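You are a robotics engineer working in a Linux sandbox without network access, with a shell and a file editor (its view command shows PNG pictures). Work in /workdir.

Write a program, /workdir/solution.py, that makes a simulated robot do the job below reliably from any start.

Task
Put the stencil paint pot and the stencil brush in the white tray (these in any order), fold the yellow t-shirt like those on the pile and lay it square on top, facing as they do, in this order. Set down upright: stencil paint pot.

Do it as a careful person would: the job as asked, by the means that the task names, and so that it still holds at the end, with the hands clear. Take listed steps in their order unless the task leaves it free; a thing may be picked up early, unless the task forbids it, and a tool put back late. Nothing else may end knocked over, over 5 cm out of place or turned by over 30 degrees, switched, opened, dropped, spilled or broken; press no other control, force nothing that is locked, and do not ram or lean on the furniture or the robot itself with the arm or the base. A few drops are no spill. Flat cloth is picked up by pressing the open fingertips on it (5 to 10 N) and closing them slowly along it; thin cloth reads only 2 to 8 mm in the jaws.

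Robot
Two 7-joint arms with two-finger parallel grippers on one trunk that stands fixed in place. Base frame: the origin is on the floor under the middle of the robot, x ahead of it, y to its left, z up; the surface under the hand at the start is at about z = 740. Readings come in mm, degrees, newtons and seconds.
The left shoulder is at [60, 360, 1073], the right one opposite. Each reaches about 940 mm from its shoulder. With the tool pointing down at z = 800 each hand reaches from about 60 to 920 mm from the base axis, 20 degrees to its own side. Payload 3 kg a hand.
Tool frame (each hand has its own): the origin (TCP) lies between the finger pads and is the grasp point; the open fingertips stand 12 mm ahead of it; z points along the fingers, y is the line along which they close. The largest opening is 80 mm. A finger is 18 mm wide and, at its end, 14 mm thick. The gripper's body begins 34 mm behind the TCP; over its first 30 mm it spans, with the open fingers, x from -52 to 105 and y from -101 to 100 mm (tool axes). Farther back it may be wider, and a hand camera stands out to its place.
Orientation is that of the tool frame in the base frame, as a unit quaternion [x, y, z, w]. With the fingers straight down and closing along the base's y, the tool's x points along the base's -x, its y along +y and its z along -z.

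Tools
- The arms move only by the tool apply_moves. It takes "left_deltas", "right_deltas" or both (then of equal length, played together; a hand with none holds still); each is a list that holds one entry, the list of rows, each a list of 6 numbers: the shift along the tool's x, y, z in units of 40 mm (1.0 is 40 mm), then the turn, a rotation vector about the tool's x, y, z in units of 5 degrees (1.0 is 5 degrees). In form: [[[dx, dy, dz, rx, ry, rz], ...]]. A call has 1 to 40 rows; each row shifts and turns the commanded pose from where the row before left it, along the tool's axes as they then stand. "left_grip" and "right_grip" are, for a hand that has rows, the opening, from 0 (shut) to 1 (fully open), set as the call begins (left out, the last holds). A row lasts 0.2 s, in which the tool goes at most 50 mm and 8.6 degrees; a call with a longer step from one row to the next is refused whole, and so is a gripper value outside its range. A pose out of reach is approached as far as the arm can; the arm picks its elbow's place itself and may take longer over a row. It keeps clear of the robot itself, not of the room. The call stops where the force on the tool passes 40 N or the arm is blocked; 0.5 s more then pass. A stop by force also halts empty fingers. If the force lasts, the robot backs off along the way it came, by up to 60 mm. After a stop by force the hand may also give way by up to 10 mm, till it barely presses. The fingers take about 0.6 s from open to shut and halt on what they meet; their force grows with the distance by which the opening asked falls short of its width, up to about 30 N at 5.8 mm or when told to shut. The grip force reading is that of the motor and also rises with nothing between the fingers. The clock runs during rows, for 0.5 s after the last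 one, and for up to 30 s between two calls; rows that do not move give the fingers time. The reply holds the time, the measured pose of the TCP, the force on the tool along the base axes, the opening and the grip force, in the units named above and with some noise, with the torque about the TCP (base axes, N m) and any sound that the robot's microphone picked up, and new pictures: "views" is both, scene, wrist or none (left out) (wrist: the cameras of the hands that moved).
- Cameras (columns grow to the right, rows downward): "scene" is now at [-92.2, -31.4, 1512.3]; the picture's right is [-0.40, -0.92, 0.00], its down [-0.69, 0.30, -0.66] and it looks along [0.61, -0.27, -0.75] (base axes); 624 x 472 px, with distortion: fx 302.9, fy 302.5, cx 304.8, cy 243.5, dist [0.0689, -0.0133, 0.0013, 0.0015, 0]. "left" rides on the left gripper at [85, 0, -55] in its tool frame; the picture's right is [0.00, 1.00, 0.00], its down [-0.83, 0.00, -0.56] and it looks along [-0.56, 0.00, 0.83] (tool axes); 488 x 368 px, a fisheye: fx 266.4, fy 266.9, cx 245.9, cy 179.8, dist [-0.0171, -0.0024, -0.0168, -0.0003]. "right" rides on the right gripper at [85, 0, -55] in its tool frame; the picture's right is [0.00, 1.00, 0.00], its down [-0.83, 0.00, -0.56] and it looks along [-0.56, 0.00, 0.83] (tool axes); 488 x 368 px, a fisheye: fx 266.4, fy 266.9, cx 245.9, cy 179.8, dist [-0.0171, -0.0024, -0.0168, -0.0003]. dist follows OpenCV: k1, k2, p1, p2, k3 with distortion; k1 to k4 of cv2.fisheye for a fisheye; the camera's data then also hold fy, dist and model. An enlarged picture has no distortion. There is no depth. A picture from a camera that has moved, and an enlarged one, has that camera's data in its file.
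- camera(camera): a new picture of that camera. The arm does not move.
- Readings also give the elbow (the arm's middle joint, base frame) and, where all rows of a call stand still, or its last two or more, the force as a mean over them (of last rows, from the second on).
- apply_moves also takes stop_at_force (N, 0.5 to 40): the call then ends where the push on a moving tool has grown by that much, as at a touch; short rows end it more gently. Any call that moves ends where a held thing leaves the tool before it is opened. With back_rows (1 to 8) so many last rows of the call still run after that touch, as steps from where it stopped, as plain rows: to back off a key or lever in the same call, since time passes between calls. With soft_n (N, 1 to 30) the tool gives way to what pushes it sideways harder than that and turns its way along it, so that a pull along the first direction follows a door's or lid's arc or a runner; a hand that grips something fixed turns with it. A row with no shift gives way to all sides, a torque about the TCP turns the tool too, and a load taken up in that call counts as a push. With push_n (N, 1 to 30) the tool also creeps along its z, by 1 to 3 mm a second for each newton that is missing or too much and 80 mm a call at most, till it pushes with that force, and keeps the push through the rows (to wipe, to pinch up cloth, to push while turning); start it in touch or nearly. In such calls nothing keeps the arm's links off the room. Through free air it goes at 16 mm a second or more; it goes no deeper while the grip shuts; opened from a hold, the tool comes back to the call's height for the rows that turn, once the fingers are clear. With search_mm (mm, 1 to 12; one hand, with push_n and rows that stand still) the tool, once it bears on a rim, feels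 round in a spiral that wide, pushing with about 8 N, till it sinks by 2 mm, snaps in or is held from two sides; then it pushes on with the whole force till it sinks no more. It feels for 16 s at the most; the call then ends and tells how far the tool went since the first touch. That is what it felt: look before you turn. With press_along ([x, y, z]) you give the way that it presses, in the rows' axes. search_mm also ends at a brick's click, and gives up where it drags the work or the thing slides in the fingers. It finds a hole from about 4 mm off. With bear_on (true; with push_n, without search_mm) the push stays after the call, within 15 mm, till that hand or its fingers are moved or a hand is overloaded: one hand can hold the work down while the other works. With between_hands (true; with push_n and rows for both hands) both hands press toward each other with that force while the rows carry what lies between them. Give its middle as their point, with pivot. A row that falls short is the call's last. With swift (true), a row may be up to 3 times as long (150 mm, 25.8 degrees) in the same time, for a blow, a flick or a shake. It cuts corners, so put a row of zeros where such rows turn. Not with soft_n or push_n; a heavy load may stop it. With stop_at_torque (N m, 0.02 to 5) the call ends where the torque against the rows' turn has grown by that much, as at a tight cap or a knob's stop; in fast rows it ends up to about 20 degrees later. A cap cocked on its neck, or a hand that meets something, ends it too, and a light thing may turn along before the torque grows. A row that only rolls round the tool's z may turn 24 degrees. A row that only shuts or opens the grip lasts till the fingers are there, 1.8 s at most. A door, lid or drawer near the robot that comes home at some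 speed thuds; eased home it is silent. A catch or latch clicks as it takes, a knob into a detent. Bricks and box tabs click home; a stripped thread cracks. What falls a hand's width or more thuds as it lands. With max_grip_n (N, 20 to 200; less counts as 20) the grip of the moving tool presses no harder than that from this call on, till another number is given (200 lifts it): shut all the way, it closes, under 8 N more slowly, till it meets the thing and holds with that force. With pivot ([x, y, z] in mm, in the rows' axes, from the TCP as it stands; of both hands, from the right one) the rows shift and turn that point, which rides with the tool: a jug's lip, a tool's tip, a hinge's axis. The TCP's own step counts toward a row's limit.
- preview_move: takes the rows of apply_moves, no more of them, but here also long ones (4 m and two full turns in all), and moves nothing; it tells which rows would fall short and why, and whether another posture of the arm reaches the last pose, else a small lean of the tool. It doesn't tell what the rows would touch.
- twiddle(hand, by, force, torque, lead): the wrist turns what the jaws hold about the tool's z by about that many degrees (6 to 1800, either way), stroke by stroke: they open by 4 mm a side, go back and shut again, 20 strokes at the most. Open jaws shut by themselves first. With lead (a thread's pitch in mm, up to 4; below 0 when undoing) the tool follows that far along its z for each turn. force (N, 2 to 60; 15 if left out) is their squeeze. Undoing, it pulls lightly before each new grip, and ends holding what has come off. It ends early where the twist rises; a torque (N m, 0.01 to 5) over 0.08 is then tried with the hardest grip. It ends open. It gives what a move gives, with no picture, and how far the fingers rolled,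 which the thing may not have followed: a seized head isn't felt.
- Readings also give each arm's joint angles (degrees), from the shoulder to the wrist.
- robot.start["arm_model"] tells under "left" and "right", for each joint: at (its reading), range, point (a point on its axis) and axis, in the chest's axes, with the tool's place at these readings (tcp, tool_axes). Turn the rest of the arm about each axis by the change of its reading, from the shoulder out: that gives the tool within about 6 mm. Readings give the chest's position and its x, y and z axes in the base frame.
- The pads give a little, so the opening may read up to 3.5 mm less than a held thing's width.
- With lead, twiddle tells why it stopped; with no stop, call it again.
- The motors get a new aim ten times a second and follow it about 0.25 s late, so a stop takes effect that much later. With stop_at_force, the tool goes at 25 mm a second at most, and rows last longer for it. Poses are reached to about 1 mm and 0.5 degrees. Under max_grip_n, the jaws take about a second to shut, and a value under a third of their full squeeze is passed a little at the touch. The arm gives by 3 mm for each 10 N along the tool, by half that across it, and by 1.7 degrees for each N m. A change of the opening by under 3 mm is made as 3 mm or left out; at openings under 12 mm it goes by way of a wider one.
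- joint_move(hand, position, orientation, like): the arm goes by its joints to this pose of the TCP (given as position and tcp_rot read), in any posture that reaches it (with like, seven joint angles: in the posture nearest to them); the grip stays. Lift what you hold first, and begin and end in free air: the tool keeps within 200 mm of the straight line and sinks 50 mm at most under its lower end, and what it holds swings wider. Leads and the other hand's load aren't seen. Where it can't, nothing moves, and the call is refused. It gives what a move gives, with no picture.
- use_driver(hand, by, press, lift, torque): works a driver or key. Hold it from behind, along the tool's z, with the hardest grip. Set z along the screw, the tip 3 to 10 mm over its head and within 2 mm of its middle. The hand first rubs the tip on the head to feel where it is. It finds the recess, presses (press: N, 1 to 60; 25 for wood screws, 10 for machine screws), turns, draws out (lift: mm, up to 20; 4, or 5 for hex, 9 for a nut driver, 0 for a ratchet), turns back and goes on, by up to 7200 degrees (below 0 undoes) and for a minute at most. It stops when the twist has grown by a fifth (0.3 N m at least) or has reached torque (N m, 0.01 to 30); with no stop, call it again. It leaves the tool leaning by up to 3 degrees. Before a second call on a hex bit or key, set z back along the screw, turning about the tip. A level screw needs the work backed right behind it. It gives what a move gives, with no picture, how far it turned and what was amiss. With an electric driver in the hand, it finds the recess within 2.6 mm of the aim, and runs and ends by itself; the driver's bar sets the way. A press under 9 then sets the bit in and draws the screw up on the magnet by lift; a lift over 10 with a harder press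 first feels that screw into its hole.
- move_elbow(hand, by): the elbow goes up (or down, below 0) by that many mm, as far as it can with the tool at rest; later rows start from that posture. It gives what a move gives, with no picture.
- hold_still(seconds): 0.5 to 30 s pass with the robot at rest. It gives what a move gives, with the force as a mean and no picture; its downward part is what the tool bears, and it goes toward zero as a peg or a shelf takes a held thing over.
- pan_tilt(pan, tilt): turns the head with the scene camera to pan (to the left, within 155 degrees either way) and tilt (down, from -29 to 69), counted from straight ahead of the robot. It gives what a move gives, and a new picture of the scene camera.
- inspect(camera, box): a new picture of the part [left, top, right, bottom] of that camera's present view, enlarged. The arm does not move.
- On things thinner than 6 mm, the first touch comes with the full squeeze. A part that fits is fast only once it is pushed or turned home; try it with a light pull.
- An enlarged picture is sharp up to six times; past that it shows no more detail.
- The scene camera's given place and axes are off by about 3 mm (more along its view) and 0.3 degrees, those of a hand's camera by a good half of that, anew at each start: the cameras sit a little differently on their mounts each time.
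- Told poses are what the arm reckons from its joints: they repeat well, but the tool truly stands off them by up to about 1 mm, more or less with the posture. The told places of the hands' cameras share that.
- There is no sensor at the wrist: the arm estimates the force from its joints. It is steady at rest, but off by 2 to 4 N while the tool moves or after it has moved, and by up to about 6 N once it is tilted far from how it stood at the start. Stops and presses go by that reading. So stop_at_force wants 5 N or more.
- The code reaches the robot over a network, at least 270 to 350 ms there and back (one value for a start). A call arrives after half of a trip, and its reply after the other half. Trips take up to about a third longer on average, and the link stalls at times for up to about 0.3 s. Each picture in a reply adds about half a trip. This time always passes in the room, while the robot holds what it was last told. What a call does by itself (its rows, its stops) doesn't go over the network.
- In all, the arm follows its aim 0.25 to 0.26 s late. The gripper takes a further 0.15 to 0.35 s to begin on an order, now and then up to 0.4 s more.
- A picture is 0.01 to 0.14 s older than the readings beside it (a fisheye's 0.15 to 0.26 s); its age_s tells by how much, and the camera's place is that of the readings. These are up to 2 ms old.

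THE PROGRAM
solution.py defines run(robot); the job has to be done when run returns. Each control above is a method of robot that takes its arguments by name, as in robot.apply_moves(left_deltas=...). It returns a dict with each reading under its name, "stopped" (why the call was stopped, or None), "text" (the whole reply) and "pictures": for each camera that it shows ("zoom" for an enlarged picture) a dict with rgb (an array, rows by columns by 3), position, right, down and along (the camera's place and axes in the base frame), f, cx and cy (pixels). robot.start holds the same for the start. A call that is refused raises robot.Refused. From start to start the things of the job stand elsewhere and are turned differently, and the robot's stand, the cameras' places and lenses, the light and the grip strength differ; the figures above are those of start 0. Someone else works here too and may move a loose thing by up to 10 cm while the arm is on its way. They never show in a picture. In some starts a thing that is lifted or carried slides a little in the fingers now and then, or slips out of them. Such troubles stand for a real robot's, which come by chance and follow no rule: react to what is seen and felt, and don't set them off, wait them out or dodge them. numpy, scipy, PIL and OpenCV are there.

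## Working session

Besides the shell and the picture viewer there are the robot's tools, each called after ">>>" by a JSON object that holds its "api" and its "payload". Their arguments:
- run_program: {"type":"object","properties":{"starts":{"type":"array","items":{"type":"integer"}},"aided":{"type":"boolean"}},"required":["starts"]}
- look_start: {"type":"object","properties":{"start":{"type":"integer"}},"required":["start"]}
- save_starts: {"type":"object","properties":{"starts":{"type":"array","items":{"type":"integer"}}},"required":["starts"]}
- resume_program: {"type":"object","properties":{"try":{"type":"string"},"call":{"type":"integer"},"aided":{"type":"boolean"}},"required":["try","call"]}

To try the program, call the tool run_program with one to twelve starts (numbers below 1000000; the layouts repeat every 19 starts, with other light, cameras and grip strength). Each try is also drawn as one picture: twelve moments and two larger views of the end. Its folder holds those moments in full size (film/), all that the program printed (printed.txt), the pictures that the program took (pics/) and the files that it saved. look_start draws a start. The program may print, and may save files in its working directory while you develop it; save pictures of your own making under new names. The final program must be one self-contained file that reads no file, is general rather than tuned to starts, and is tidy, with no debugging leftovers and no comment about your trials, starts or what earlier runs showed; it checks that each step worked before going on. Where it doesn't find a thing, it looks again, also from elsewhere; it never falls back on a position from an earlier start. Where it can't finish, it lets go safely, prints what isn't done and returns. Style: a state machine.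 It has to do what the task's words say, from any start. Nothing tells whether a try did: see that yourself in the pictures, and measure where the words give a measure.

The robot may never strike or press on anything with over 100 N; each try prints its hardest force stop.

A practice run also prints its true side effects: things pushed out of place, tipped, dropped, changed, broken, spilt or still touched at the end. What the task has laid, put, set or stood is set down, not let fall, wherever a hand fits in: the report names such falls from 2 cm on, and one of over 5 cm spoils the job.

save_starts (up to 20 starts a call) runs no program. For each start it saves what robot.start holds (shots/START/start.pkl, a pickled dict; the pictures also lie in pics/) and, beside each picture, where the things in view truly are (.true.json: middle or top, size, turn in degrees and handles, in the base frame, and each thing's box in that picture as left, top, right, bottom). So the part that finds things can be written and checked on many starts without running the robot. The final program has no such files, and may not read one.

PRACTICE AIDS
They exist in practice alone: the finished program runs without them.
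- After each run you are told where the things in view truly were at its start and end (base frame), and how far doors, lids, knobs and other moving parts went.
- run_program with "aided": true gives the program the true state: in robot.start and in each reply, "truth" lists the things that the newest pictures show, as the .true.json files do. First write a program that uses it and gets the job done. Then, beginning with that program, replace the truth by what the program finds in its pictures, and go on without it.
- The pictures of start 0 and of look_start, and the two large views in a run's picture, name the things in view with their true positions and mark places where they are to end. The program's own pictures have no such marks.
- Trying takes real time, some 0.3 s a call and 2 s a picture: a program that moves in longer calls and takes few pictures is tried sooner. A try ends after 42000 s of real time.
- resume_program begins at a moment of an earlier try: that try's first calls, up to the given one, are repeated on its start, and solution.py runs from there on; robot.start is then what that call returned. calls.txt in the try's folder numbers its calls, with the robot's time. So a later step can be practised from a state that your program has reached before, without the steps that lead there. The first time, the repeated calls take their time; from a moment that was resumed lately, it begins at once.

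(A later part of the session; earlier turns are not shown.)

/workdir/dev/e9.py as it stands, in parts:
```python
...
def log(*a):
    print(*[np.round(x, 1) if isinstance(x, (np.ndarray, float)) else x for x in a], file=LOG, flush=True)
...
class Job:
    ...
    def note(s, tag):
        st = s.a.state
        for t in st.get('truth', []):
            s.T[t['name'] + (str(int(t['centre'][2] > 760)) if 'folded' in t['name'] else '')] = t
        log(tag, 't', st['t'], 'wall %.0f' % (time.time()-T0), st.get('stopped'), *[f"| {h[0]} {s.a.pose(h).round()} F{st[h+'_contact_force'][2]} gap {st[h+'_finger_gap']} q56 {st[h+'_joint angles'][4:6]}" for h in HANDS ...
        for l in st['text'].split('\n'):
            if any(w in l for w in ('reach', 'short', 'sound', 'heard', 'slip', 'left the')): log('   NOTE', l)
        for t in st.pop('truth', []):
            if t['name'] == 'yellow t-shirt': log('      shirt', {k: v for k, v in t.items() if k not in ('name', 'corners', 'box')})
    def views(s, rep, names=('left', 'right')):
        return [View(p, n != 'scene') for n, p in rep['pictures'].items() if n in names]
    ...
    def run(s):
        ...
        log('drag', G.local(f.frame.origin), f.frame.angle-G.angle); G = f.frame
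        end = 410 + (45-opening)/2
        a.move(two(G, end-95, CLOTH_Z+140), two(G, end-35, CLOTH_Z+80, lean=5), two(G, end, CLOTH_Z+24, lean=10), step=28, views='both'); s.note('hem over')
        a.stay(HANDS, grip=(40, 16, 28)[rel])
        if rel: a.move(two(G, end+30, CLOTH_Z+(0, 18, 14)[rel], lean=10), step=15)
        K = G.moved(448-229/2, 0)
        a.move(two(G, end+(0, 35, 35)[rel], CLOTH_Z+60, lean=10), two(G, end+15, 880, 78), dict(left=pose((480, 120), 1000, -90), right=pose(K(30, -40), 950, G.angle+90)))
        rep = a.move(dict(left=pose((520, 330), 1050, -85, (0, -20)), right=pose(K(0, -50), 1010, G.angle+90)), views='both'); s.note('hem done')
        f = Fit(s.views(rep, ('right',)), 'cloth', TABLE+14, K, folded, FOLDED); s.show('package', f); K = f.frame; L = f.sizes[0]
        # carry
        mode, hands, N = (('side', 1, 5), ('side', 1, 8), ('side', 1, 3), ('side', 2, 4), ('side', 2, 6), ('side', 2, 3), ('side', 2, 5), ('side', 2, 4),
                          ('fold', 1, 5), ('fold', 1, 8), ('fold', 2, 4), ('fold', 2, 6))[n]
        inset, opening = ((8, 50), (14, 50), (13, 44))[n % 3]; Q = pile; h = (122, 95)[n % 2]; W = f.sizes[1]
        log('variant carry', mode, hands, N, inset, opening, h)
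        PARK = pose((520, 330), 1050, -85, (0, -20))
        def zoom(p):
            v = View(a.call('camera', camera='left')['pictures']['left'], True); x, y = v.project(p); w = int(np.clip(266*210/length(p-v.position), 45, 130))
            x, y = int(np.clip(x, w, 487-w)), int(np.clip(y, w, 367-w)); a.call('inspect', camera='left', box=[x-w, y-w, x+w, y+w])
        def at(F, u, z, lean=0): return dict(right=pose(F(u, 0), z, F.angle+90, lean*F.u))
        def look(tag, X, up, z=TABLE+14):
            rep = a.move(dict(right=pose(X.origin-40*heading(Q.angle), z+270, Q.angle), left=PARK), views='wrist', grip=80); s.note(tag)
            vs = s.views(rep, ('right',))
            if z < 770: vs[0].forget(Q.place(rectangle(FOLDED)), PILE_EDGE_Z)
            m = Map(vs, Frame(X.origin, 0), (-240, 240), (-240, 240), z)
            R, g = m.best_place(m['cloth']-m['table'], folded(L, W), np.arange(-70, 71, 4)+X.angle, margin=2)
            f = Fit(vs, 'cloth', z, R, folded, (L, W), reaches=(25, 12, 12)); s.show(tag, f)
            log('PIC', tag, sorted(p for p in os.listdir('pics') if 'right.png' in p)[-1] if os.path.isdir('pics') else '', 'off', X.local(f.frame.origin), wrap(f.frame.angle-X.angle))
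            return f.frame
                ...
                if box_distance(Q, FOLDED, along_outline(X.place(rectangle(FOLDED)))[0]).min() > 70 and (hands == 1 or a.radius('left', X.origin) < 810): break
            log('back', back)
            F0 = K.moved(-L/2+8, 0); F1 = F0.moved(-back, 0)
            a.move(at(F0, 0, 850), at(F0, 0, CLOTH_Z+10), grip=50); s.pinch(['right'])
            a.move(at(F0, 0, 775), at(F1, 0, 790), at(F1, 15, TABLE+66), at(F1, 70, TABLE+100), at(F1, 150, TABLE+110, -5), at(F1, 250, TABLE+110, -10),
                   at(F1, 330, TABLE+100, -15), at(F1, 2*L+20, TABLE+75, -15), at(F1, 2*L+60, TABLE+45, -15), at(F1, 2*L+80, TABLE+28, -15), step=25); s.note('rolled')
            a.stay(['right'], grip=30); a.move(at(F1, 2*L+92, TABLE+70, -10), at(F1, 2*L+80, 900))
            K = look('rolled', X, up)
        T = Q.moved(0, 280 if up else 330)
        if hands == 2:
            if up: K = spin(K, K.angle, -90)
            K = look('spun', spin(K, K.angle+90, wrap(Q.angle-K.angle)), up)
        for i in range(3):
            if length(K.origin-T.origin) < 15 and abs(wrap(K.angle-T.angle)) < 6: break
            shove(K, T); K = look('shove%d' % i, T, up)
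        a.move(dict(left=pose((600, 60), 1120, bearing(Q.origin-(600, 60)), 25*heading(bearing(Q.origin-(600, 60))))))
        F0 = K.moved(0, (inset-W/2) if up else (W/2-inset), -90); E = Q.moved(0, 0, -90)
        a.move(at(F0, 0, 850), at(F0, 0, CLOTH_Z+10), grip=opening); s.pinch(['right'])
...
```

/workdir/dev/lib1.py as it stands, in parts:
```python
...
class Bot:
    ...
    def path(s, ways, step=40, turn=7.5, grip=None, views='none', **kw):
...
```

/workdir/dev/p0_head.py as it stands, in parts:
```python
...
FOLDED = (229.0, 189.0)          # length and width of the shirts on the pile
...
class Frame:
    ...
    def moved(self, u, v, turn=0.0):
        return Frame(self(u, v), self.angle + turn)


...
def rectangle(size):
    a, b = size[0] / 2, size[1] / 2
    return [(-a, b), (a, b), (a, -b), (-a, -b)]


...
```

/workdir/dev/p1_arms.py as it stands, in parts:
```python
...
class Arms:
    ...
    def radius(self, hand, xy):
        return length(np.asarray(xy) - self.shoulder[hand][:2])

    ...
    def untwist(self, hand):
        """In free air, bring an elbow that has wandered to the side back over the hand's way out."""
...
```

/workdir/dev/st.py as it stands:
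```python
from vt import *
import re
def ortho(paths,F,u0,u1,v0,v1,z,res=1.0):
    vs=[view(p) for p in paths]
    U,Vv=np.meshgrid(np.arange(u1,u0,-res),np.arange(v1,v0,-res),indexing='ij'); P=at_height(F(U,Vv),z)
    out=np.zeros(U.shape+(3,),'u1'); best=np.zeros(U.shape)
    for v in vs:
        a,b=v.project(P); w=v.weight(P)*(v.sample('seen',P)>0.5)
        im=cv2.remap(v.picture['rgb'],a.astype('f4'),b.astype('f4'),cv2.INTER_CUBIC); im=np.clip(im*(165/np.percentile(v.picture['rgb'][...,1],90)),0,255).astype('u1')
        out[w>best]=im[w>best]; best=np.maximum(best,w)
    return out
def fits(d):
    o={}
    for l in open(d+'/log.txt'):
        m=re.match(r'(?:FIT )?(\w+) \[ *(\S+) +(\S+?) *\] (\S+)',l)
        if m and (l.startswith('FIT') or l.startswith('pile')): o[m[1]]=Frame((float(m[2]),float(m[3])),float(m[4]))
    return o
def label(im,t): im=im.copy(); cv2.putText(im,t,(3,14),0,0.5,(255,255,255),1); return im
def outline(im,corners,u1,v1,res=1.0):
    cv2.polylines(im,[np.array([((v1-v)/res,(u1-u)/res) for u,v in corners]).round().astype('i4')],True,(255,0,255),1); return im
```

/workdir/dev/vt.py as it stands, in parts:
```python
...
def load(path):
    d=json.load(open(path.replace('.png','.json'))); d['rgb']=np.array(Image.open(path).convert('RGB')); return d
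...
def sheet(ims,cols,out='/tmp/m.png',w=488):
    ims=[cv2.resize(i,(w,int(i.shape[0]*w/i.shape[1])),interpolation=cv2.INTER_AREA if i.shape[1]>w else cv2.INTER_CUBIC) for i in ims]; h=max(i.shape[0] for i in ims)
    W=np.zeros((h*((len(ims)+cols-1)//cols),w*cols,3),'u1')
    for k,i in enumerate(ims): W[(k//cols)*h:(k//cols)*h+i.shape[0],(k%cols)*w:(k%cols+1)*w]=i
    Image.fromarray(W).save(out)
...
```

```bash
cd /workdir/dev; python3 - <<'EOF'
s=open('e9.py').read()
s=s.replace("            vs = s.views(rep, ('right',))\n            if z < 770","            vs = s.views(rep, ('right',)); a.untwist('right'); a.untwist('left'); s.note('untwisted')\n            if z < 770")
s=s.replace("K = f.frame; L = f.sizes[0]\n","K = f.frame; L = f.sizes[0]\n        a.untwist('right'); a.untwist('left'); s.note('untwisted')\n")
s=s.replace("q56 {st[h+'_joint angles'][4:6]}","q {np.round(st[h+'_joint angles'])[[0, 1, 2, 4, 5]]}")
s=s.replace("            log('PIC', tag, sorted(p for p in os.listdir('pics') if 'right.png' in p)[-1] if os.path.isdir('pics') else '', 'off',","            log('PIC', tag, rep['t'], 'off',")
open('e9.py','w').write(s)
EOF
cat p0_head.py p1_arms.py p2_see.py p3_find.py p4_fold.py e9.py > ../solution.py
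cat > mk.sh <<'EOF'
#!/bin/bash
# mock on the given starts, two at a time
cd /workdir; printf '%s\n' "$@" | xargs -P2 -I{} sh -c 'OMP_NUM_THREADS=1 OPENBLAS_NUM_THREADS=1 python3 dev/mock.py {} > /tmp/mock_{}.txt 2>&1'
for k in "$@"; do cut -c1-170 /tmp/mock_$k.txt | awk '/^MOCK/{n++; if(n<3)print; next}{print $0 (n?" mock lines " n:""); n=0}'; done
EOF
chmod +x mk.sh; V=1 ./mk.sh 57 61 64 60 67 71 66 75 63 58 69 70 | sed -E 's/ +/ /g' | cut -c1-130; cat ../runs/013_start44/pics/013_left.json | head -c 600
```

```text
joint_move 42 right [-28. -25. 53. 144. 25. 54. -22.] [ 26. -15. -0. 145. 0. 50. -4.] err 0
joint_move 43 left [ 38. -17. -39. 137. 12. 56. -91.] [ 8. -13. -10. 137. 21. 58. -99.] err 0
start 57 calls 70 t 129
joint_move 47 right [-29. -24. 52. 144. 23. 54. -28.] [ 24. -15. -0. 145. 0. 50. -11.] err 0
joint_move 48 left [ 44. -18. -45. 138. 9. 56. -89.] [ 8. -13. -10. 137. 21. 58. -99.] err 0
joint_move 54 right [-43. -15. 31. 140. 9. 53. -46.] [-11. -13. -0. 140. 0. 52. -39.] err 0
start 61 calls 76 t 138
joint_move 42 right [-24. -22. 48. 144. 20. 53. -26.] [ 24. -15. -0. 145. 0. 50. -11.] err 0
joint_move 43 left [ 59. -26. -59. 138. -2. 55. -81.] [ 10. -13. -13. 137. 20. 58. -98.] err 0
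joint_move 49 right [-21. -28. 26. 151. 15. 55. -13.] [ 5. -25. -0. 152. 0. 53. -1.] err 0
start 64 calls 71 t 126
joint_move 47 right [-24. -22. 48. 144. 20. 53. -26.] [ 24. -15. -0. 145. -0. 50. -11.] err 0
joint_move 48 left [ 25. -14. -27. 137. 16. 57. -95.] [ 6. -13. -9. 137. 21. 58. -99.] err 0
joint_move 54 right [ -6. -17. 33. 142. 11. 53. 21.] [ 28. -14. -0. 142. -0. 52. 30.] err 0
joint_move 55 left [ 28. -15. -30. 137. 15. 57. -94.] [ 7. -13. -9. 137. 21. 58. -99.] err 0
start 60 calls 82 t 154
joint_move 47 right [-12. -18. 36. 144. 13. 51. -21.] [ 24. -15. -0. 145. 0. 50. -11.] err 0
joint_move 53 right [-15. -19. 38. 142. 14. 54. -19.] [ 25. -15. -0. 143. 0. 52. -7.] err 0
joint_move 54 left [ 69. -36. -67. 137. -15. 57. -71.] [ 13. -13. -15. 137. 20. 58. -98.] err 0
MOCK call 61 right [ 340. -336. 920.] err 22 [ 0. -34. 6. 174. 6. 37. -31.]
MOCK call 61 right [ 339. -318. 885.] err 33 [ 2. -25. 9. 174. 9. 28. -29.]
start 67 calls 81 t 149 mock lines 5
joint_move 47 right [-28. -23. 51. 144. 22. 54. -28.] [ 24. -15. 0. 145. 0. 50. -11.] err 0
joint_move 48 left [ 31. -15. -32. 137. 14. 57. -94.] [ 7. -13. -9. 137. 21. 58. -99.] err 0
joint_move 54 right [-14. -19. 38. 142. 14. 54. -14.] [ 25. -15. 0. 143. 0. 52. -3.] err 0
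joint_move 55 left [ 52. -21. -52. 138. 4. 55. -85.] [ 9. -13. -11. 137. 21. 58. -98.] err 0
MOCK call 62 right [ 342. -309. 920.] err 12 [ 5. -32. 7. 174. 6. 37. -22.]
MOCK call 62 right [ 342. -291. 885.] err 18 [ 7. -23. 9. 174. 8. 27. -19.]
start 71 calls 82 t 152 mock lines 3
joint_move 52 right [-29. -24. 52. 142. 23. 56. -27.] [ 24. -15. -0. 143. 0. 52. -10.] err 0
joint_move 53 left [ 71. -38. -68. 137. -17. 57. -69.] [ 13. -13. -15. 137. 20. 58. -98.] err 0
start 66 calls 80 t 149
joint_move 47 right [-29. -24. 52. 144. 23. 54. -28.] [ 24. -15. -0. 145. 0. 50. -11.] err 0
joint_move 48 left [ 44. -18. -44. 138. 9. 56. -89.] [ 8. -13. -10. 137. 21. 58. -99.] err 0
joint_move 54 right [ -7. -17. 33. 142. 12. 53. 20.] [ 28. -14. -0. 142. 0. 52. 28.] err 0
joint_move 55 left [ 30. -15. -32. 137. 15. 57. -94.] [ 7. -13. -9. 137. 21. 58. -99.] err 0
start 75 calls 82 t 149
joint_move 47 right [-28. -23. 52. 144. 23. 54. -28.] [ 24. -15. 0. 145. 0. 50. -11.] err 0
joint_move 48 left [ 28. -15. -30. 137. 15. 57. -94.] [ 7. -13. -9. 137. 21. 58. -99.] err 0
joint_move 61 right [ 11. 33. -29. 82. 17. 69. -6.] [-10. 30. 0. 83. 0. 67. 3.] err 0
start 63 calls 83 t 153
joint_move 47 right [-28. -24. 52. 144. 23. 54. -28.] [ 24. -15. -0. 145. 0. 50. -11.] err 0
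joint_move 48 left [ 34. -16. -36. 137. 13. 56. -93.] [ 7. -13. -10. 137. 21. 58. -99.] err 0
joint_move 61 right [ 54. 9. -51. 119. 8. 56. 23.] [ 4. 6. -0. 119. 0. 56. 29.] err 0
start 58 calls 83 t 156
joint_move 54 right [-15. -10. 27. 137. 6. 53. -5.] [ 12. -9. 0. 137. 0. 53. -1.] err 0
joint_move 64 right [ 54. -13. -41. 137. -11. 53. 7.] [ 12. -10. 0. 137. 0. 53. -1.] err 0
start 69 calls 91 t 175
joint_move 47 right [-20. -20. 44. 144. 18. 52. -24.] [ 24. -15. 0. 145. 0. 50. -11.] err 0
joint_move 48 left [ 31. -15. -32. 137. 14. 57. -94.] [ 7. -13. -9. 137. 21. 58. -99.] err 0
joint_move 65 right [ 115. 36. -106. 133. 39. 64. 9.] [ 15. -9. -0. 136. 0. 53. 38.] err 0
joint_move 66 left [ -35. -15. 30. 136. 31. 62. -106.] [ 6. -13. -9. 137. 21. 58. -99.] err 0
start 70 calls 93 t 181
{"position": [682.7, 91.0, 985.8], "right": [0.0003, 1.0, -0.0009], "down": [0.8265, 0.0003, 0.5629], "along": [0.5629, -0.0009, -0.8265], "f": 266.4, "cx": 245.9, "cy": 179.8, "fy": 266.9, "dist": [-0.0171, -0.0024, -0.0168, -0.0003], "model": "fisheye", "age_s": 0.181}
```

```bash
cd /workdir/dev; python3 - <<'EOF'
s=open('e9.py').read()
s=s.replace("        T = Q.moved(0, 280 if up else 330)\n","""        for delta in range(0, 26, 3):
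            T = Q.moved(0, 95, -delta).moved(0, 185 if up else 235)
            if a.radius('right', T(0, -95 if up else 95)) > 350: break
        log('delta', delta)
""")
open('e9.py','w').write(s)
EOF
cat p0_head.py p1_arms.py p2_see.py p3_find.py p4_fold.py e9.py > ../solution.py; ./mk.sh 67 71; grep delta /tmp/mock/x_start{67,71}/log.txt
```

```text
start 67 calls 81 t 149
start 71 calls 82 t 151
/tmp/mock/x_start67/log.txt:delta 15
/tmp/mock/x_start71/log.txt:delta 12
```

>>> {"api": "run_program", "payload": {"starts": [57,61,64,60,67,71,66,75,63,58,69,70], "aided": true}}

```text
start 57: the program ran to its end; ended at 175 s after 70 calls; force stops 0; side effects: none; picture: runs/014_start57/film.png
truly, at the start (base frame, mm): stencil paint pot middle [577.0, 27.0, 766.0], turned 112.0 degrees; white tray inside top [755.0, 33.0, 744.0], turned -117.0 degrees; stencil brush middle [429.0, -153.0, 782.0], turned -145.0 degrees; yellow t-shirt middle [659.0, -396.0, 742.0], its own corners (two of the hem, then the upper outer ends) [[423.0, -236.0, 742.0], [432.0, -569.0, 742.0], [781.0, -645.0, 743.0], [767.0, -140.0, 743.0]], the middle of its top edge [862.0, -390.0, 742.0], 100% lying open; white tray middle [755.0, 33.0, 760.0], turned -117.0 degrees
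truly, at the end (base frame, mm): stencil paint pot middle [741.0, 3.0, 770.0], turned 112.0 degrees; white tray inside top [755.0, 33.0, 744.0], turned -117.0 degrees; stencil brush middle [773.0, 66.0, 786.0], turned -145.0 degrees; yellow t-shirt middle [604.0, -756.0, 779.0], its own corners (two of the hem, then the upper outer ends) [[698.0, -763.0, 771.0], [597.0, -832.0, 795.0], [606.0, -697.0, 750.0], [685.0, -734.0, 770.0]], the middle of its top edge [707.0, -647.0, 742.0], 28% lying open; folded yellow t-shirt middle [558.0, -840.0, 771.0], turned -112.0 degrees; folded yellow t-shirt middle [577.0, -810.0, 750.0], turned -114.0 degrees; white tray middle [755.0, 33.0, 760.0], turned -117.0 degrees

start 61: the program ran to its end; ended at 183 s after 76 calls; force stops 0; side effects: none; picture: runs/014_start61/film.png
truly, at the start (base frame, mm): stencil paint pot middle [642.0, 60.0, 766.0], turned -145.0 degrees; white tray inside top [805.0, 196.0, 744.0], turned -98.0 degrees; stencil brush middle [578.0, 274.0, 782.0], turned -46.0 degrees; yellow t-shirt middle [657.0, -246.0, 742.0], its own corners (two of the hem, then the upper outer ends) [[425.0, -80.0, 742.0], [426.0, -413.0, 742.0], [772.0, -498.0, 743.0], [771.0, 7.0, 743.0]], the middle of its top edge [860.0, -245.0, 742.0], 100% lying open; white tray middle [805.0, 196.0, 760.0], turned -98.0 degrees
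truly, at the end (base frame, mm): stencil paint pot middle [801.0, 163.0, 770.0], turned -146.0 degrees; white tray inside top [805.0, 196.0, 744.0], turned -98.0 degrees; stencil brush middle [810.0, 233.0, 786.0], turned -45.0 degrees; yellow t-shirt middle [678.0, -655.0, 778.0], its own corners (two of the hem, then the upper outer ends) [[751.0, -579.0, 750.0], [785.0, -703.0, 796.0], [653.0, -634.0, 751.0], [716.0, -594.0, 765.0]], the middle of its top edge [674.0, -506.0, 749.0], 28% lying open; folded yellow t-shirt middle [699.0, -742.0, 771.0], turned -64.0 degrees; folded yellow t-shirt middle [701.0, -730.0, 750.0], turned -65.0 degrees; white tray middle [805.0, 196.0, 760.0], turned -98.0 degrees

start 64: the program ran to its end; ended at 185 s after 76 calls; force stops 0; side effects: none; picture: runs/014_start64/film.png
truly, at the start (base frame, mm): stencil paint pot middle [657.0, 348.0, 766.0], turned 115.0 degrees; white tray inside top [799.0, 147.0, 744.0], turned 121.0 degrees; stencil brush middle [608.0, 134.0, 782.0], turned 122.0 degrees; yellow t-shirt middle [626.0, -244.0, 742.0], its own corners (two of the hem, then the upper outer ends) [[379.0, -102.0, 742.0], [413.0, -434.0, 742.0], [766.0, -483.0, 743.0], [714.0, 19.0, 743.0]], the middle of its top edge [828.0, -223.0, 742.0], 100% lying open; white tray middle [799.0, 147.0, 760.0], turned 121.0 degrees
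truly, at the end (base frame, mm): stencil paint pot middle [819.0, 117.0, 770.0], turned 116.0 degrees; white tray inside top [799.0, 147.0, 744.0], turned 121.0 degrees; stencil brush middle [779.0, 179.0, 786.0], turned 122.0 degrees; yellow t-shirt middle [517.0, -661.0, 795.0], its own corners (two of the hem, then the upper outer ends) [[617.0, -589.0, 787.0], [630.0, -690.0, 793.0], [520.0, -613.0, 792.0], [554.0, -711.0, 803.0]], the middle of its top edge [616.0, -624.0, 789.0], 27% lying open; folded yellow t-shirt middle [527.0, -662.0, 771.0], turned -81.0 degrees; folded yellow t-shirt middle [537.0, -642.0, 750.0], turned -85.0 degrees; white tray middle [799.0, 147.0, 760.0], turned 121.0 degrees

start 60: the program ran to its end; ended at 190 s after 81 calls; force stops 0; side effects: none; picture: runs/014_start60/film.png
truly, at the start (base frame, mm): stencil paint pot middle [471.0, 50.0, 766.0], turned -8.0 degrees; white tray inside top [819.0, 114.0, 744.0], turned -71.0 degrees; stencil brush middle [609.0, 90.0, 782.0], turned -15.0 degrees; yellow t-shirt middle [678.0, -316.0, 742.0], its own corners (two of the hem, then the upper outer ends) [[430.0, -176.0, 742.0], [466.0, -507.0, 742.0], [820.0, -554.0, 743.0], [764.0, -53.0, 743.0]], the middle of its top edge [880.0, -294.0, 742.0], 100% lying open; white tray middle [819.0, 114.0, 760.0], turned -71.0 degrees
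truly, at the end (base frame, mm): stencil paint pot middle [836.0, 80.0, 770.0], turned -4.0 degrees; white tray inside top [819.0, 114.0, 744.0], turned -71.0 degrees; stencil brush middle [806.0, 149.0, 786.0], turned -15.0 degrees; yellow t-shirt middle [794.0, -757.0, 793.0], its own corners (two of the hem, then the upper outer ends) [[907.0, -750.0, 781.0], [888.0, -824.0, 787.0], [823.0, -721.0, 791.0], [815.0, -814.0, 796.0]], the middle of its top edge [901.0, -766.0, 787.0], 27% lying open; folded yellow t-shirt middle [781.0, -737.0, 771.0], turned -92.0 degrees; folded yellow t-shirt middle [791.0, -736.0, 750.0], turned -95.0 degrees; white tray middle [819.0, 114.0, 760.0], turned -71.0 degrees

start 67: the program ran to its end; ended at 202 s after 82 calls; force stops 0; side effects: none; picture: runs/014_start67/film.png
truly, at the start (base frame, mm): stencil paint pot middle [502.0, 141.0, 766.0], turned -115.0 degrees; white tray inside top [725.0, 143.0, 744.0], turned -78.0 degrees; stencil brush middle [563.0, 131.0, 782.0], turned 163.0 degrees; yellow t-shirt middle [666.0, -267.0, 742.0], its own corners (two of the hem, then the upper outer ends) [[406.0, -150.0, 742.0], [473.0, -476.0, 742.0], [829.0, -491.0, 743.0], [726.0, 3.0, 743.0]], the middle of its top edge [865.0, -226.0, 742.0], 100% lying open; white tray middle [725.0, 143.0, 760.0], turned -78.0 degrees
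truly, at the end (base frame, mm): stencil paint pot middle [733.0, 110.0, 770.0], turned -115.0 degrees; white tray inside top [725.0, 143.0, 744.0], turned -78.0 degrees; stencil brush middle [717.0, 180.0, 786.0], turned 163.0 degrees; yellow t-shirt middle [556.0, -655.0, 793.0], its own corners (two of the hem, then the upper outer ends) [[618.0, -558.0, 791.0], [665.0, -635.0, 792.0], [544.0, -623.0, 790.0], [614.0, -675.0, 796.0]], the middle of its top edge [633.0, -576.0, 789.0], 29% lying open; folded yellow t-shirt middle [555.0, -648.0, 771.0], turned -58.0 degrees; folded yellow t-shirt middle [560.0, -642.0, 750.0], turned -60.0 degrees; white tray middle [725.0, 143.0, 760.0], turned -78.0 degrees

start 71: the program ran to its end; ended at 200 s after 88 calls; force stops 0; side effects: none; picture: runs/014_start71/film.png
truly, at the start (base frame, mm): stencil paint pot middle [637.0, -24.0, 766.0], turned 64.0 degrees; white tray inside top [681.0, 294.0, 744.0], turned -145.0 degrees; stencil brush middle [486.0, -2.0, 782.0], turned 99.0 degrees; yellow t-shirt middle [672.0, -275.0, 742.0], its own corners (two of the hem, then the upper outer ends) [[417.0, -148.0, 742.0], [470.0, -476.0, 742.0], [826.0, -506.0, 743.0], [745.0, -8.0, 743.0]], the middle of its top edge [872.0, -243.0, 742.0], 100% lying open; white tray middle [681.0, 294.0, 760.0], turned -145.0 degrees
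truly, at the end (base frame, mm): stencil paint pot middle [653.0, 274.0, 770.0], turned 64.0 degrees; white tray inside top [681.0, 294.0, 744.0], turned -145.0 degrees; stencil brush middle [712.0, 316.0, 786.0], turned 99.0 degrees; yellow t-shirt middle [533.0, -649.0, 796.0], its own corners (two of the hem, then the upper outer ends) [[598.0, -558.0, 787.0], [635.0, -628.0, 791.0], [527.0, -620.0, 791.0], [589.0, -666.0, 799.0]], the middle of its top edge [614.0, -574.0, 784.0], 28% lying open; folded yellow t-shirt middle [539.0, -643.0, 771.0], turned -60.0 degrees; folded yellow t-shirt middle [541.0, -632.0, 750.0], turned -64.0 degrees; white tray middle [681.0, 294.0, 760.0], turned -145.0 degrees

start 66: the program ran to its end; ended at 192 s after 82 calls; force stops 0; side effects: none; picture: runs/014_start66/film.png
truly, at the start (base frame, mm): stencil paint pot middle [481.0, 235.0, 766.0], turned -61.0 degrees; white tray inside top [711.0, 219.0, 744.0], turned -81.0 degrees; stencil brush middle [418.0, 282.0, 782.0], turned -26.0 degrees; yellow t-shirt middle [649.0, -182.0, 742.0], its own corners (two of the hem, then the upper outer ends) [[415.0, -19.0, 742.0], [420.0, -351.0, 742.0], [767.0, -432.0, 743.0], [759.0, 72.0, 743.0]], the middle of its top edge [852.0, -179.0, 742.0], 100% lying open; white tray middle [711.0, 219.0, 760.0], turned -81.0 degrees
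truly, at the end (base frame, mm): stencil paint pot middle [717.0, 184.0, 770.0], turned -62.0 degrees; white tray inside top [711.0, 219.0, 744.0], turned -81.0 degrees; stencil brush middle [705.0, 257.0, 786.0], turned -27.0 degrees; yellow t-shirt middle [678.0, -606.0, 779.0], its own corners (two of the hem, then the upper outer ends) [[723.0, -509.0, 742.0], [776.0, -653.0, 800.0], [647.0, -557.0, 749.0], [700.0, -538.0, 763.0]], the middle of its top edge [649.0, -456.0, 750.0], 29% lying open; folded yellow t-shirt middle [706.0, -688.0, 771.0], turned -55.0 degrees; folded yellow t-shirt middle [702.0, -671.0, 750.0], turned -57.0 degrees; white tray middle [711.0, 219.0, 760.0], turned -81.0 degrees

start 75: the program ran to its end; ended at 178 s after 81 calls; force stops 0; side effects: none; picture: runs/014_start75/film.png
truly, at the start (base frame, mm): stencil paint pot middle [571.0, 301.0, 766.0], turned -41.0 degrees; white tray inside top [774.0, 205.0, 744.0], turned -103.0 degrees; stencil brush middle [494.0, 78.0, 782.0], turned 169.0 degrees; yellow t-shirt middle [689.0, -230.0, 742.0], its own corners (two of the hem, then the upper outer ends) [[460.0, -61.0, 742.0], [456.0, -394.0, 742.0], [801.0, -483.0, 743.0], [807.0, 21.0, 743.0]], the middle of its top edge [892.0, -232.0, 742.0], 100% lying open; folded yellow t-shirt middle [583.0, -522.0, 771.0], turned -91.0 degrees; folded yellow t-shirt middle [593.0, -520.0, 750.0], turned -93.0 degrees; white tray middle [774.0, 205.0, 760.0], turned -103.0 degrees
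truly, at the end (base frame, mm): stencil paint pot middle [766.0, 171.0, 770.0], turned -41.0 degrees; white tray inside top [774.0, 205.0, 744.0], turned -103.0 degrees; stencil brush middle [784.0, 242.0, 786.0], turned 169.0 degrees; yellow t-shirt middle [578.0, -539.0, 794.0], its own corners (two of the hem, then the upper outer ends) [[688.0, -504.0, 791.0], [678.0, -581.0, 793.0], [599.0, -501.0, 791.0], [612.0, -590.0, 802.0]], the middle of its top edge [685.0, -521.0, 790.0], 27% lying open; folded yellow t-shirt middle [582.0, -540.0, 771.0], turned -91.0 degrees; folded yellow t-shirt middle [593.0, -525.0, 750.0], turned -93.0 degrees; white tray middle [774.0, 205.0, 760.0], turned -103.0 degrees

start 63: the program ran to its end; ended at 194 s after 82 calls; force stops 0; side effects: none; picture: runs/014_start63/film.png
truly, at the start (base frame, mm): stencil paint pot middle [473.0, 173.0, 766.0], turned -66.0 degrees; white tray inside top [731.0, 85.0, 744.0], turned -172.0 degrees; stencil brush middle [592.0, 1.0, 782.0], turned 94.0 degrees; yellow t-shirt middle [687.0, -309.0, 742.0], its own corners (two of the hem, then the upper outer ends) [[444.0, -161.0, 742.0], [469.0, -493.0, 742.0], [821.0, -552.0, 743.0], [783.0, -49.0, 743.0]], the middle of its top edge [890.0, -294.0, 742.0], 100% lying open; white tray middle [731.0, 85.0, 760.0], turned -172.0 degrees
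truly, at the end (base frame, mm): stencil paint pot middle [699.0, 80.0, 770.0], turned -67.0 degrees; white tray inside top [731.0, 85.0, 744.0], turned -172.0 degrees; stencil brush middle [769.0, 91.0, 786.0], turned 94.0 degrees; yellow t-shirt middle [751.0, -723.0, 787.0], its own corners (two of the hem, then the upper outer ends) [[799.0, -597.0, 742.0], [864.0, -669.0, 754.0], [772.0, -728.0, 792.0], [809.0, -770.0, 783.0]], the middle of its top edge [837.0, -819.0, 782.0], 34% lying open; folded yellow t-shirt middle [728.0, -777.0, 771.0], turned -103.0 degrees; folded yellow t-shirt middle [739.0, -771.0, 750.0], turned -106.0 degrees; white tray middle [731.0, 85.0, 760.0], turned -172.0 degrees

start 58: the program ran to its end; ended at 200 s after 83 calls; force stops 0; side effects: none; picture: runs/014_start58/film.png
truly, at the start (base frame, mm): stencil paint pot middle [467.0, 75.0, 766.0], turned 13.0 degrees; white tray inside top [764.0, 139.0, 744.0], turned -107.0 degrees; stencil brush middle [599.0, 117.0, 782.0], turned 178.0 degrees; yellow t-shirt middle [671.0, -241.0, 742.0], its own corners (two of the hem, then the upper outer ends) [[408.0, -131.0, 742.0], [484.0, -456.0, 742.0], [840.0, -460.0, 743.0], [725.0, 31.0, 743.0]], the middle of its top edge [868.0, -194.0, 742.0], 100% lying open; white tray middle [764.0, 139.0, 760.0], turned -107.0 degrees; folded yellow t-shirt middle [540.0, -590.0, 771.0], turned -115.0 degrees; folded yellow t-shirt middle [549.0, -585.0, 750.0], turned -118.0 degrees
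truly, at the end (base frame, mm): stencil paint pot middle [755.0, 107.0, 770.0], turned 14.0 degrees; white tray inside top [764.0, 139.0, 744.0], turned -107.0 degrees; stencil brush middle [774.0, 176.0, 786.0], turned 178.0 degrees; yellow t-shirt middle [555.0, -541.0, 788.0], its own corners (two of the hem, then the upper outer ends) [[633.0, -390.0, 746.0], [620.0, -429.0, 741.0], [587.0, -533.0, 792.0], [550.0, -652.0, 805.0]], the middle of its top edge [616.0, -606.0, 783.0], 29% lying open; folded yellow t-shirt middle [540.0, -591.0, 771.0], turned -116.0 degrees; folded yellow t-shirt middle [549.0, -585.0, 750.0], turned -118.0 degrees; white tray middle [764.0, 139.0, 760.0], turned -107.0 degrees

start 69: the program ran to its end; ended at 226 s after 92 calls; force stops 0; side effects: none; picture: runs/014_start69/film.png
truly, at the start (base frame, mm): stencil paint pot middle [455.0, 146.0, 766.0], turned 61.0 degrees; white tray inside top [719.0, 194.0, 744.0], turned -69.0 degrees; stencil brush middle [702.0, 20.0, 782.0], turned -135.0 degrees; yellow t-shirt middle [748.0, -288.0, 742.0], its own corners (two of the hem, then the upper outer ends) [[504.0, -142.0, 742.0], [532.0, -474.0, 742.0], [884.0, -530.0, 743.0], [841.0, -27.0, 743.0]], the middle of its top edge [950.0, -271.0, 742.0], 100% lying open; white tray middle [719.0, 194.0, 760.0], turned -69.0 degrees
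truly, at the end (base frame, mm): stencil paint pot middle [732.0, 160.0, 770.0], turned 61.0 degrees; white tray inside top [719.0, 194.0, 744.0], turned -69.0 degrees; stencil brush middle [705.0, 230.0, 786.0], turned -135.0 degrees; yellow t-shirt middle [711.0, -620.0, 788.0], its own corners (two of the hem, then the upper outer ends) [[619.0, -538.0, 748.0], [661.0, -488.0, 742.0], [657.0, -608.0, 793.0], [689.0, -607.0, 799.0]], the middle of its top edge [611.0, -675.0, 791.0], 30% lying open; folded yellow t-shirt middle [708.0, -666.0, 771.0], turned -77.0 degrees; folded yellow t-shirt middle [718.0, -654.0, 750.0], turned -79.0 degrees; white tray middle [719.0, 194.0, 760.0], turned -69.0 degrees

start 70: the program ran to its end; ended at 268 s after 105 calls; force stops 2, the hardest at 144 N; side effects: none; picture: runs/014_start70/film.png
truly, at the start (base frame, mm): stencil paint pot middle [520.0, 82.0, 766.0], turned -129.0 degrees; white tray inside top [683.0, 113.0, 744.0], turned -79.0 degrees; stencil brush middle [620.0, 295.0, 782.0], turned -145.0 degrees; yellow t-shirt middle [681.0, -292.0, 742.0], its own corners (two of the hem, then the upper outer ends) [[444.0, -133.0, 742.0], [455.0, -466.0, 742.0], [804.0, -540.0, 743.0], [787.0, -36.0, 743.0]], the middle of its top edge [884.0, -285.0, 742.0], 100% lying open; white tray middle [683.0, 113.0, 760.0], turned -79.0 degrees
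truly, at the end (base frame, mm): stencil paint pot middle [692.0, 77.0, 770.0], turned -134.0 degrees; white tray inside top [683.0, 114.0, 744.0], turned -79.0 degrees; stencil brush middle [675.0, 151.0, 786.0], turned -145.0 degrees; yellow t-shirt middle [608.0, -708.0, 793.0], its own corners (two of the hem, then the upper outer ends) [[597.0, -596.0, 778.0], [679.0, -632.0, 784.0], [575.0, -680.0, 798.0], [679.0, -697.0, 798.0]], the middle of its top edge [647.0, -614.0, 775.0], 26% lying open; folded yellow t-shirt middle [607.0, -716.0, 771.0], turned -113.0 degrees; folded yellow t-shirt middle [616.0, -711.0, 750.0], turned -116.0 degrees; white tray middle [683.0, 114.0, 760.0], turned -79.0 degrees
```

```bash
cd /workdir; for s in 57 61 64 60 67 71 66 75 63 58 69 70; do echo "== $s $(grep 'variant carry' runs/014_start$s/log.txt)"; grep -E '^PIC|^OFF|NOTE|again|FIT (package|B|shove|spun|rolled)' runs/014_start$s/log.txt | sed -E 's/pile \[\[.*//; s/FIT (\w+) \[[^]]*\] \S+/\1/; s/PIC \w+ \S+//' | cut -c1-150 | tr '\n' ';' | sed -E 's/ +/ /g'; echo; grep pinched runs/014_start$s/log.txt | sed -E 's/.*gap ([0-9.]+).*gap ([0-9.]+).*/\1,\2/' | tr '\n' ' '; echo; done
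cd dev; cat > t11.py <<'EOF'
from st import *
ims=[]
for s in sys.argv[2:]:
    d=f'/workdir/runs/{sys.argv[1]}_start{s}'; Z=sorted(glob.glob(d+'/pics/*_zoom.png')); R=sorted(glob.glob(d+'/pics/*_right.png')); f=fits(d)
    names=[k for k in f if k in ('package','rolled','spun') or k.startswith('shove')]
    pics=R[-2-len(names):-2]
    for k,p in ((names[0],pics[0]),(names[-1],pics[-1])): ims.append(label(outline(ortho([p],f[k],-170,170,-170,170,754,1.0),rectangle(FOLDED),170,170),s+' '+k))
    for z in Z[:5]: ims.append(cv2.resize(load(z)['rgb'],(250,250),interpolation=cv2.INTER_AREA))
    ims.append(outline(ortho([R[-2]],f['pile'],-170,170,-170,170,795,1.0),rectangle(FOLDED),170,170))
sheet(ims,8,w=250)
EOF
python3 t11.py 014 57 61 64 60 67 71
```

```text
== 57 variant carry side 1 5 8 50 122
B [185.2 181.8 -1.1] agree 0.93;package [220.9 196.6] agree 0.96;shove0 [213.9 189.5] agree 0.96; off [-10.5 -7.5] -1.0;OFF [12.8 61.5] 68.6 ;
8.4,7.6 2.6,2.5 3.3,3.1 79.6,3.6 
== 61 variant carry side 1 8 14 50 95
B [183.5 170.4 4.6] agree 1.00;package [221.4 191.3] agree 0.99;shove0 [215. 188.8] agree 0.96; off [-1.1 5.4] -0.4;OFF [21.4 70.8] 64.6 ;
3.5,5.1 2.3,2.3 3.5,3.1 79.6,2.3 
== 64 variant carry side 1 3 13 44 122
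B [185.8 172.1 5.1] agree 0.92;package [218. 188.8] agree 0.99;shove0 [216.1 192.5] agree 0.94; off [10.9 88. ] -55.7;shove1 [211.5 189.8] agree 0.94; off [-1.3 3.1] -0.4;OFF [ -4.7 -12.2] 12.9 ;
5.5,3.4 2.2,2.4 3.1,2.4 79.8,4.8 
== 60 variant carry side 2 4 8 50 95
B [189.4 182.6 3.3] agree 0.93;package [220.8 193.8] agree 0.99;spun [214.5 189.5] agree 0.96; off [-2.4 2.4] -0.9;shove0 [215.2 190.4] agree 0.96; off [-0.1 1.2] -0.4;OFF [ 17.5 -22.3] -2.5 ;
4.1,6.7 2.5,2.5 3.2,3.0 80.0,4.8 
== 67 variant carry side 2 6 14 50 122
B [187.6 189.4 2.2] agree 0.90;package [219.2 203.2] agree 0.97;spun [214.4 198.2] agree 0.96; off [ 2.6 -1.9] -1.0;shove0 [213.8 198.3] agree 0.96; off [0.3 1.5] 0.8;OFF [-1.7 -8.1] 13.5 ;
3.8,7.0 2.2,2.4 3.2,2.7 79.9,3.8 
== 71 variant carry side 2 3 13 44 95
B [184.5 192.1 -0.5] agree 0.93;package [219.3 192.3] agree 0.97;spun [213.5 192.2] agree 0.96; off [-2.1 0.1] -1.5;shove0 [213.7 192.4] agree 0.96; off [-1.5 -0.4] 0.0;OFF [-3.7 -8.8] 14.4 ;
3.4,3.4 2.4,2.4 2.9,2.4 79.7,4.3 
== 66 variant carry side 2 5 8 50 122
B [184.4 181. -8.8] agree 0.90;package [219.3 193.1] agree 0.99;spun [215.4 189.3] agree 0.96; off [-0.7 -0.6] -0.1;shove0 [217.8 191.5] agree 0.97; off [1.8 3.1] 0.2;OFF [20.6 63.6] 66.9 ;
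3.8,3.5 2.4,1.9 3.0,2.7 79.9,3.5 
== 75 variant carry side 2 4 14 50 95
B [184.8 185.6 -0.7] agree 0.92;package [218.8 194.3] agree 0.95;spun [213.6 189.8] agree 0.97; off [ 0.1 -0.7] -1.1;shove0 [215.6 192.5] agree 0.96; off [-1.8 1.4] 0.8;OFF [ -1.1 -13.7] 10.9 ;
6.0,4.0 2.5,2.2 3.0,3.0 80.0,4.8 
== 63 variant carry fold 1 5 13 44 122
B [186.2 181.4 45.4] agree 0.82;package [217.5 195. ] agree 0.99;rolled [227. 182.5] agree 0.94; off [-7.5 6.9] 4.9;shove0 [209.7 185.3] agree 0.97; off [-2. 2.5] 2.9;OFF [ 7.7 47.1] -35.4 ;
6.2,4.8 2.2,2.4 3.1,3.5 16.1,3.5 80.1,3.3 
== 58 variant carry fold 1 8 8 50 95
B [187.5 177.8 1.8] agree 0.97;package [218.3 192.1] agree 0.99;rolled [232.3 178.2] agree 0.64; off [1.8 8.2] 5.1;shove0 [221.1 181. ] agree 0.65; off [-3.6 -1.6] 2.8;OFF [-6.2 48.8] -21.0 ;
3.9,3.9 2.6,3.2 3.4,3.1 16.2,3.6 80.0,2.2 
== 69 variant carry fold 2 4 14 50 122
B [187.8 171.7 -26.2] agree 0.88;package [217.2 185.7] agree 1.00;rolled [223.1 182.9] agree 0.83; off [-4.8 6.2] 5.4;spun [225. 181.6] agree 0.78; off [ 2.5 -8.1] -61.8;shove0 [228. 180.2] agree 0.83; off [-1.1 0.7] -4.9;OFF [ 0.8 44.8] -165.0 ;
6.3,3.6 2.6,3.3 3.0,2.6 15.8,3.6 79.5,3.3 
== 70 variant carry fold 2 6 13 44 95
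B [ 1.825e+02 1.820e+02 -1.000e-01] agree 0.97;package [216.7 189.7] agree 0.99;rolled [178.1 185.3] agree 0.84; off [-22. 1.5] -5.3;spun [191.4 167.3] agree 0.84; off [ 9. -0.5] 51.2;shove0 [192.4 181.2] agree 0.84; off [-1.5 12.7] 0.3;OFF [-5.3 14.5] 91.4 ;
4.3,4.0 2.5,2.5 3.4,3.4 16.1,3.7 80.0,4.0 
```

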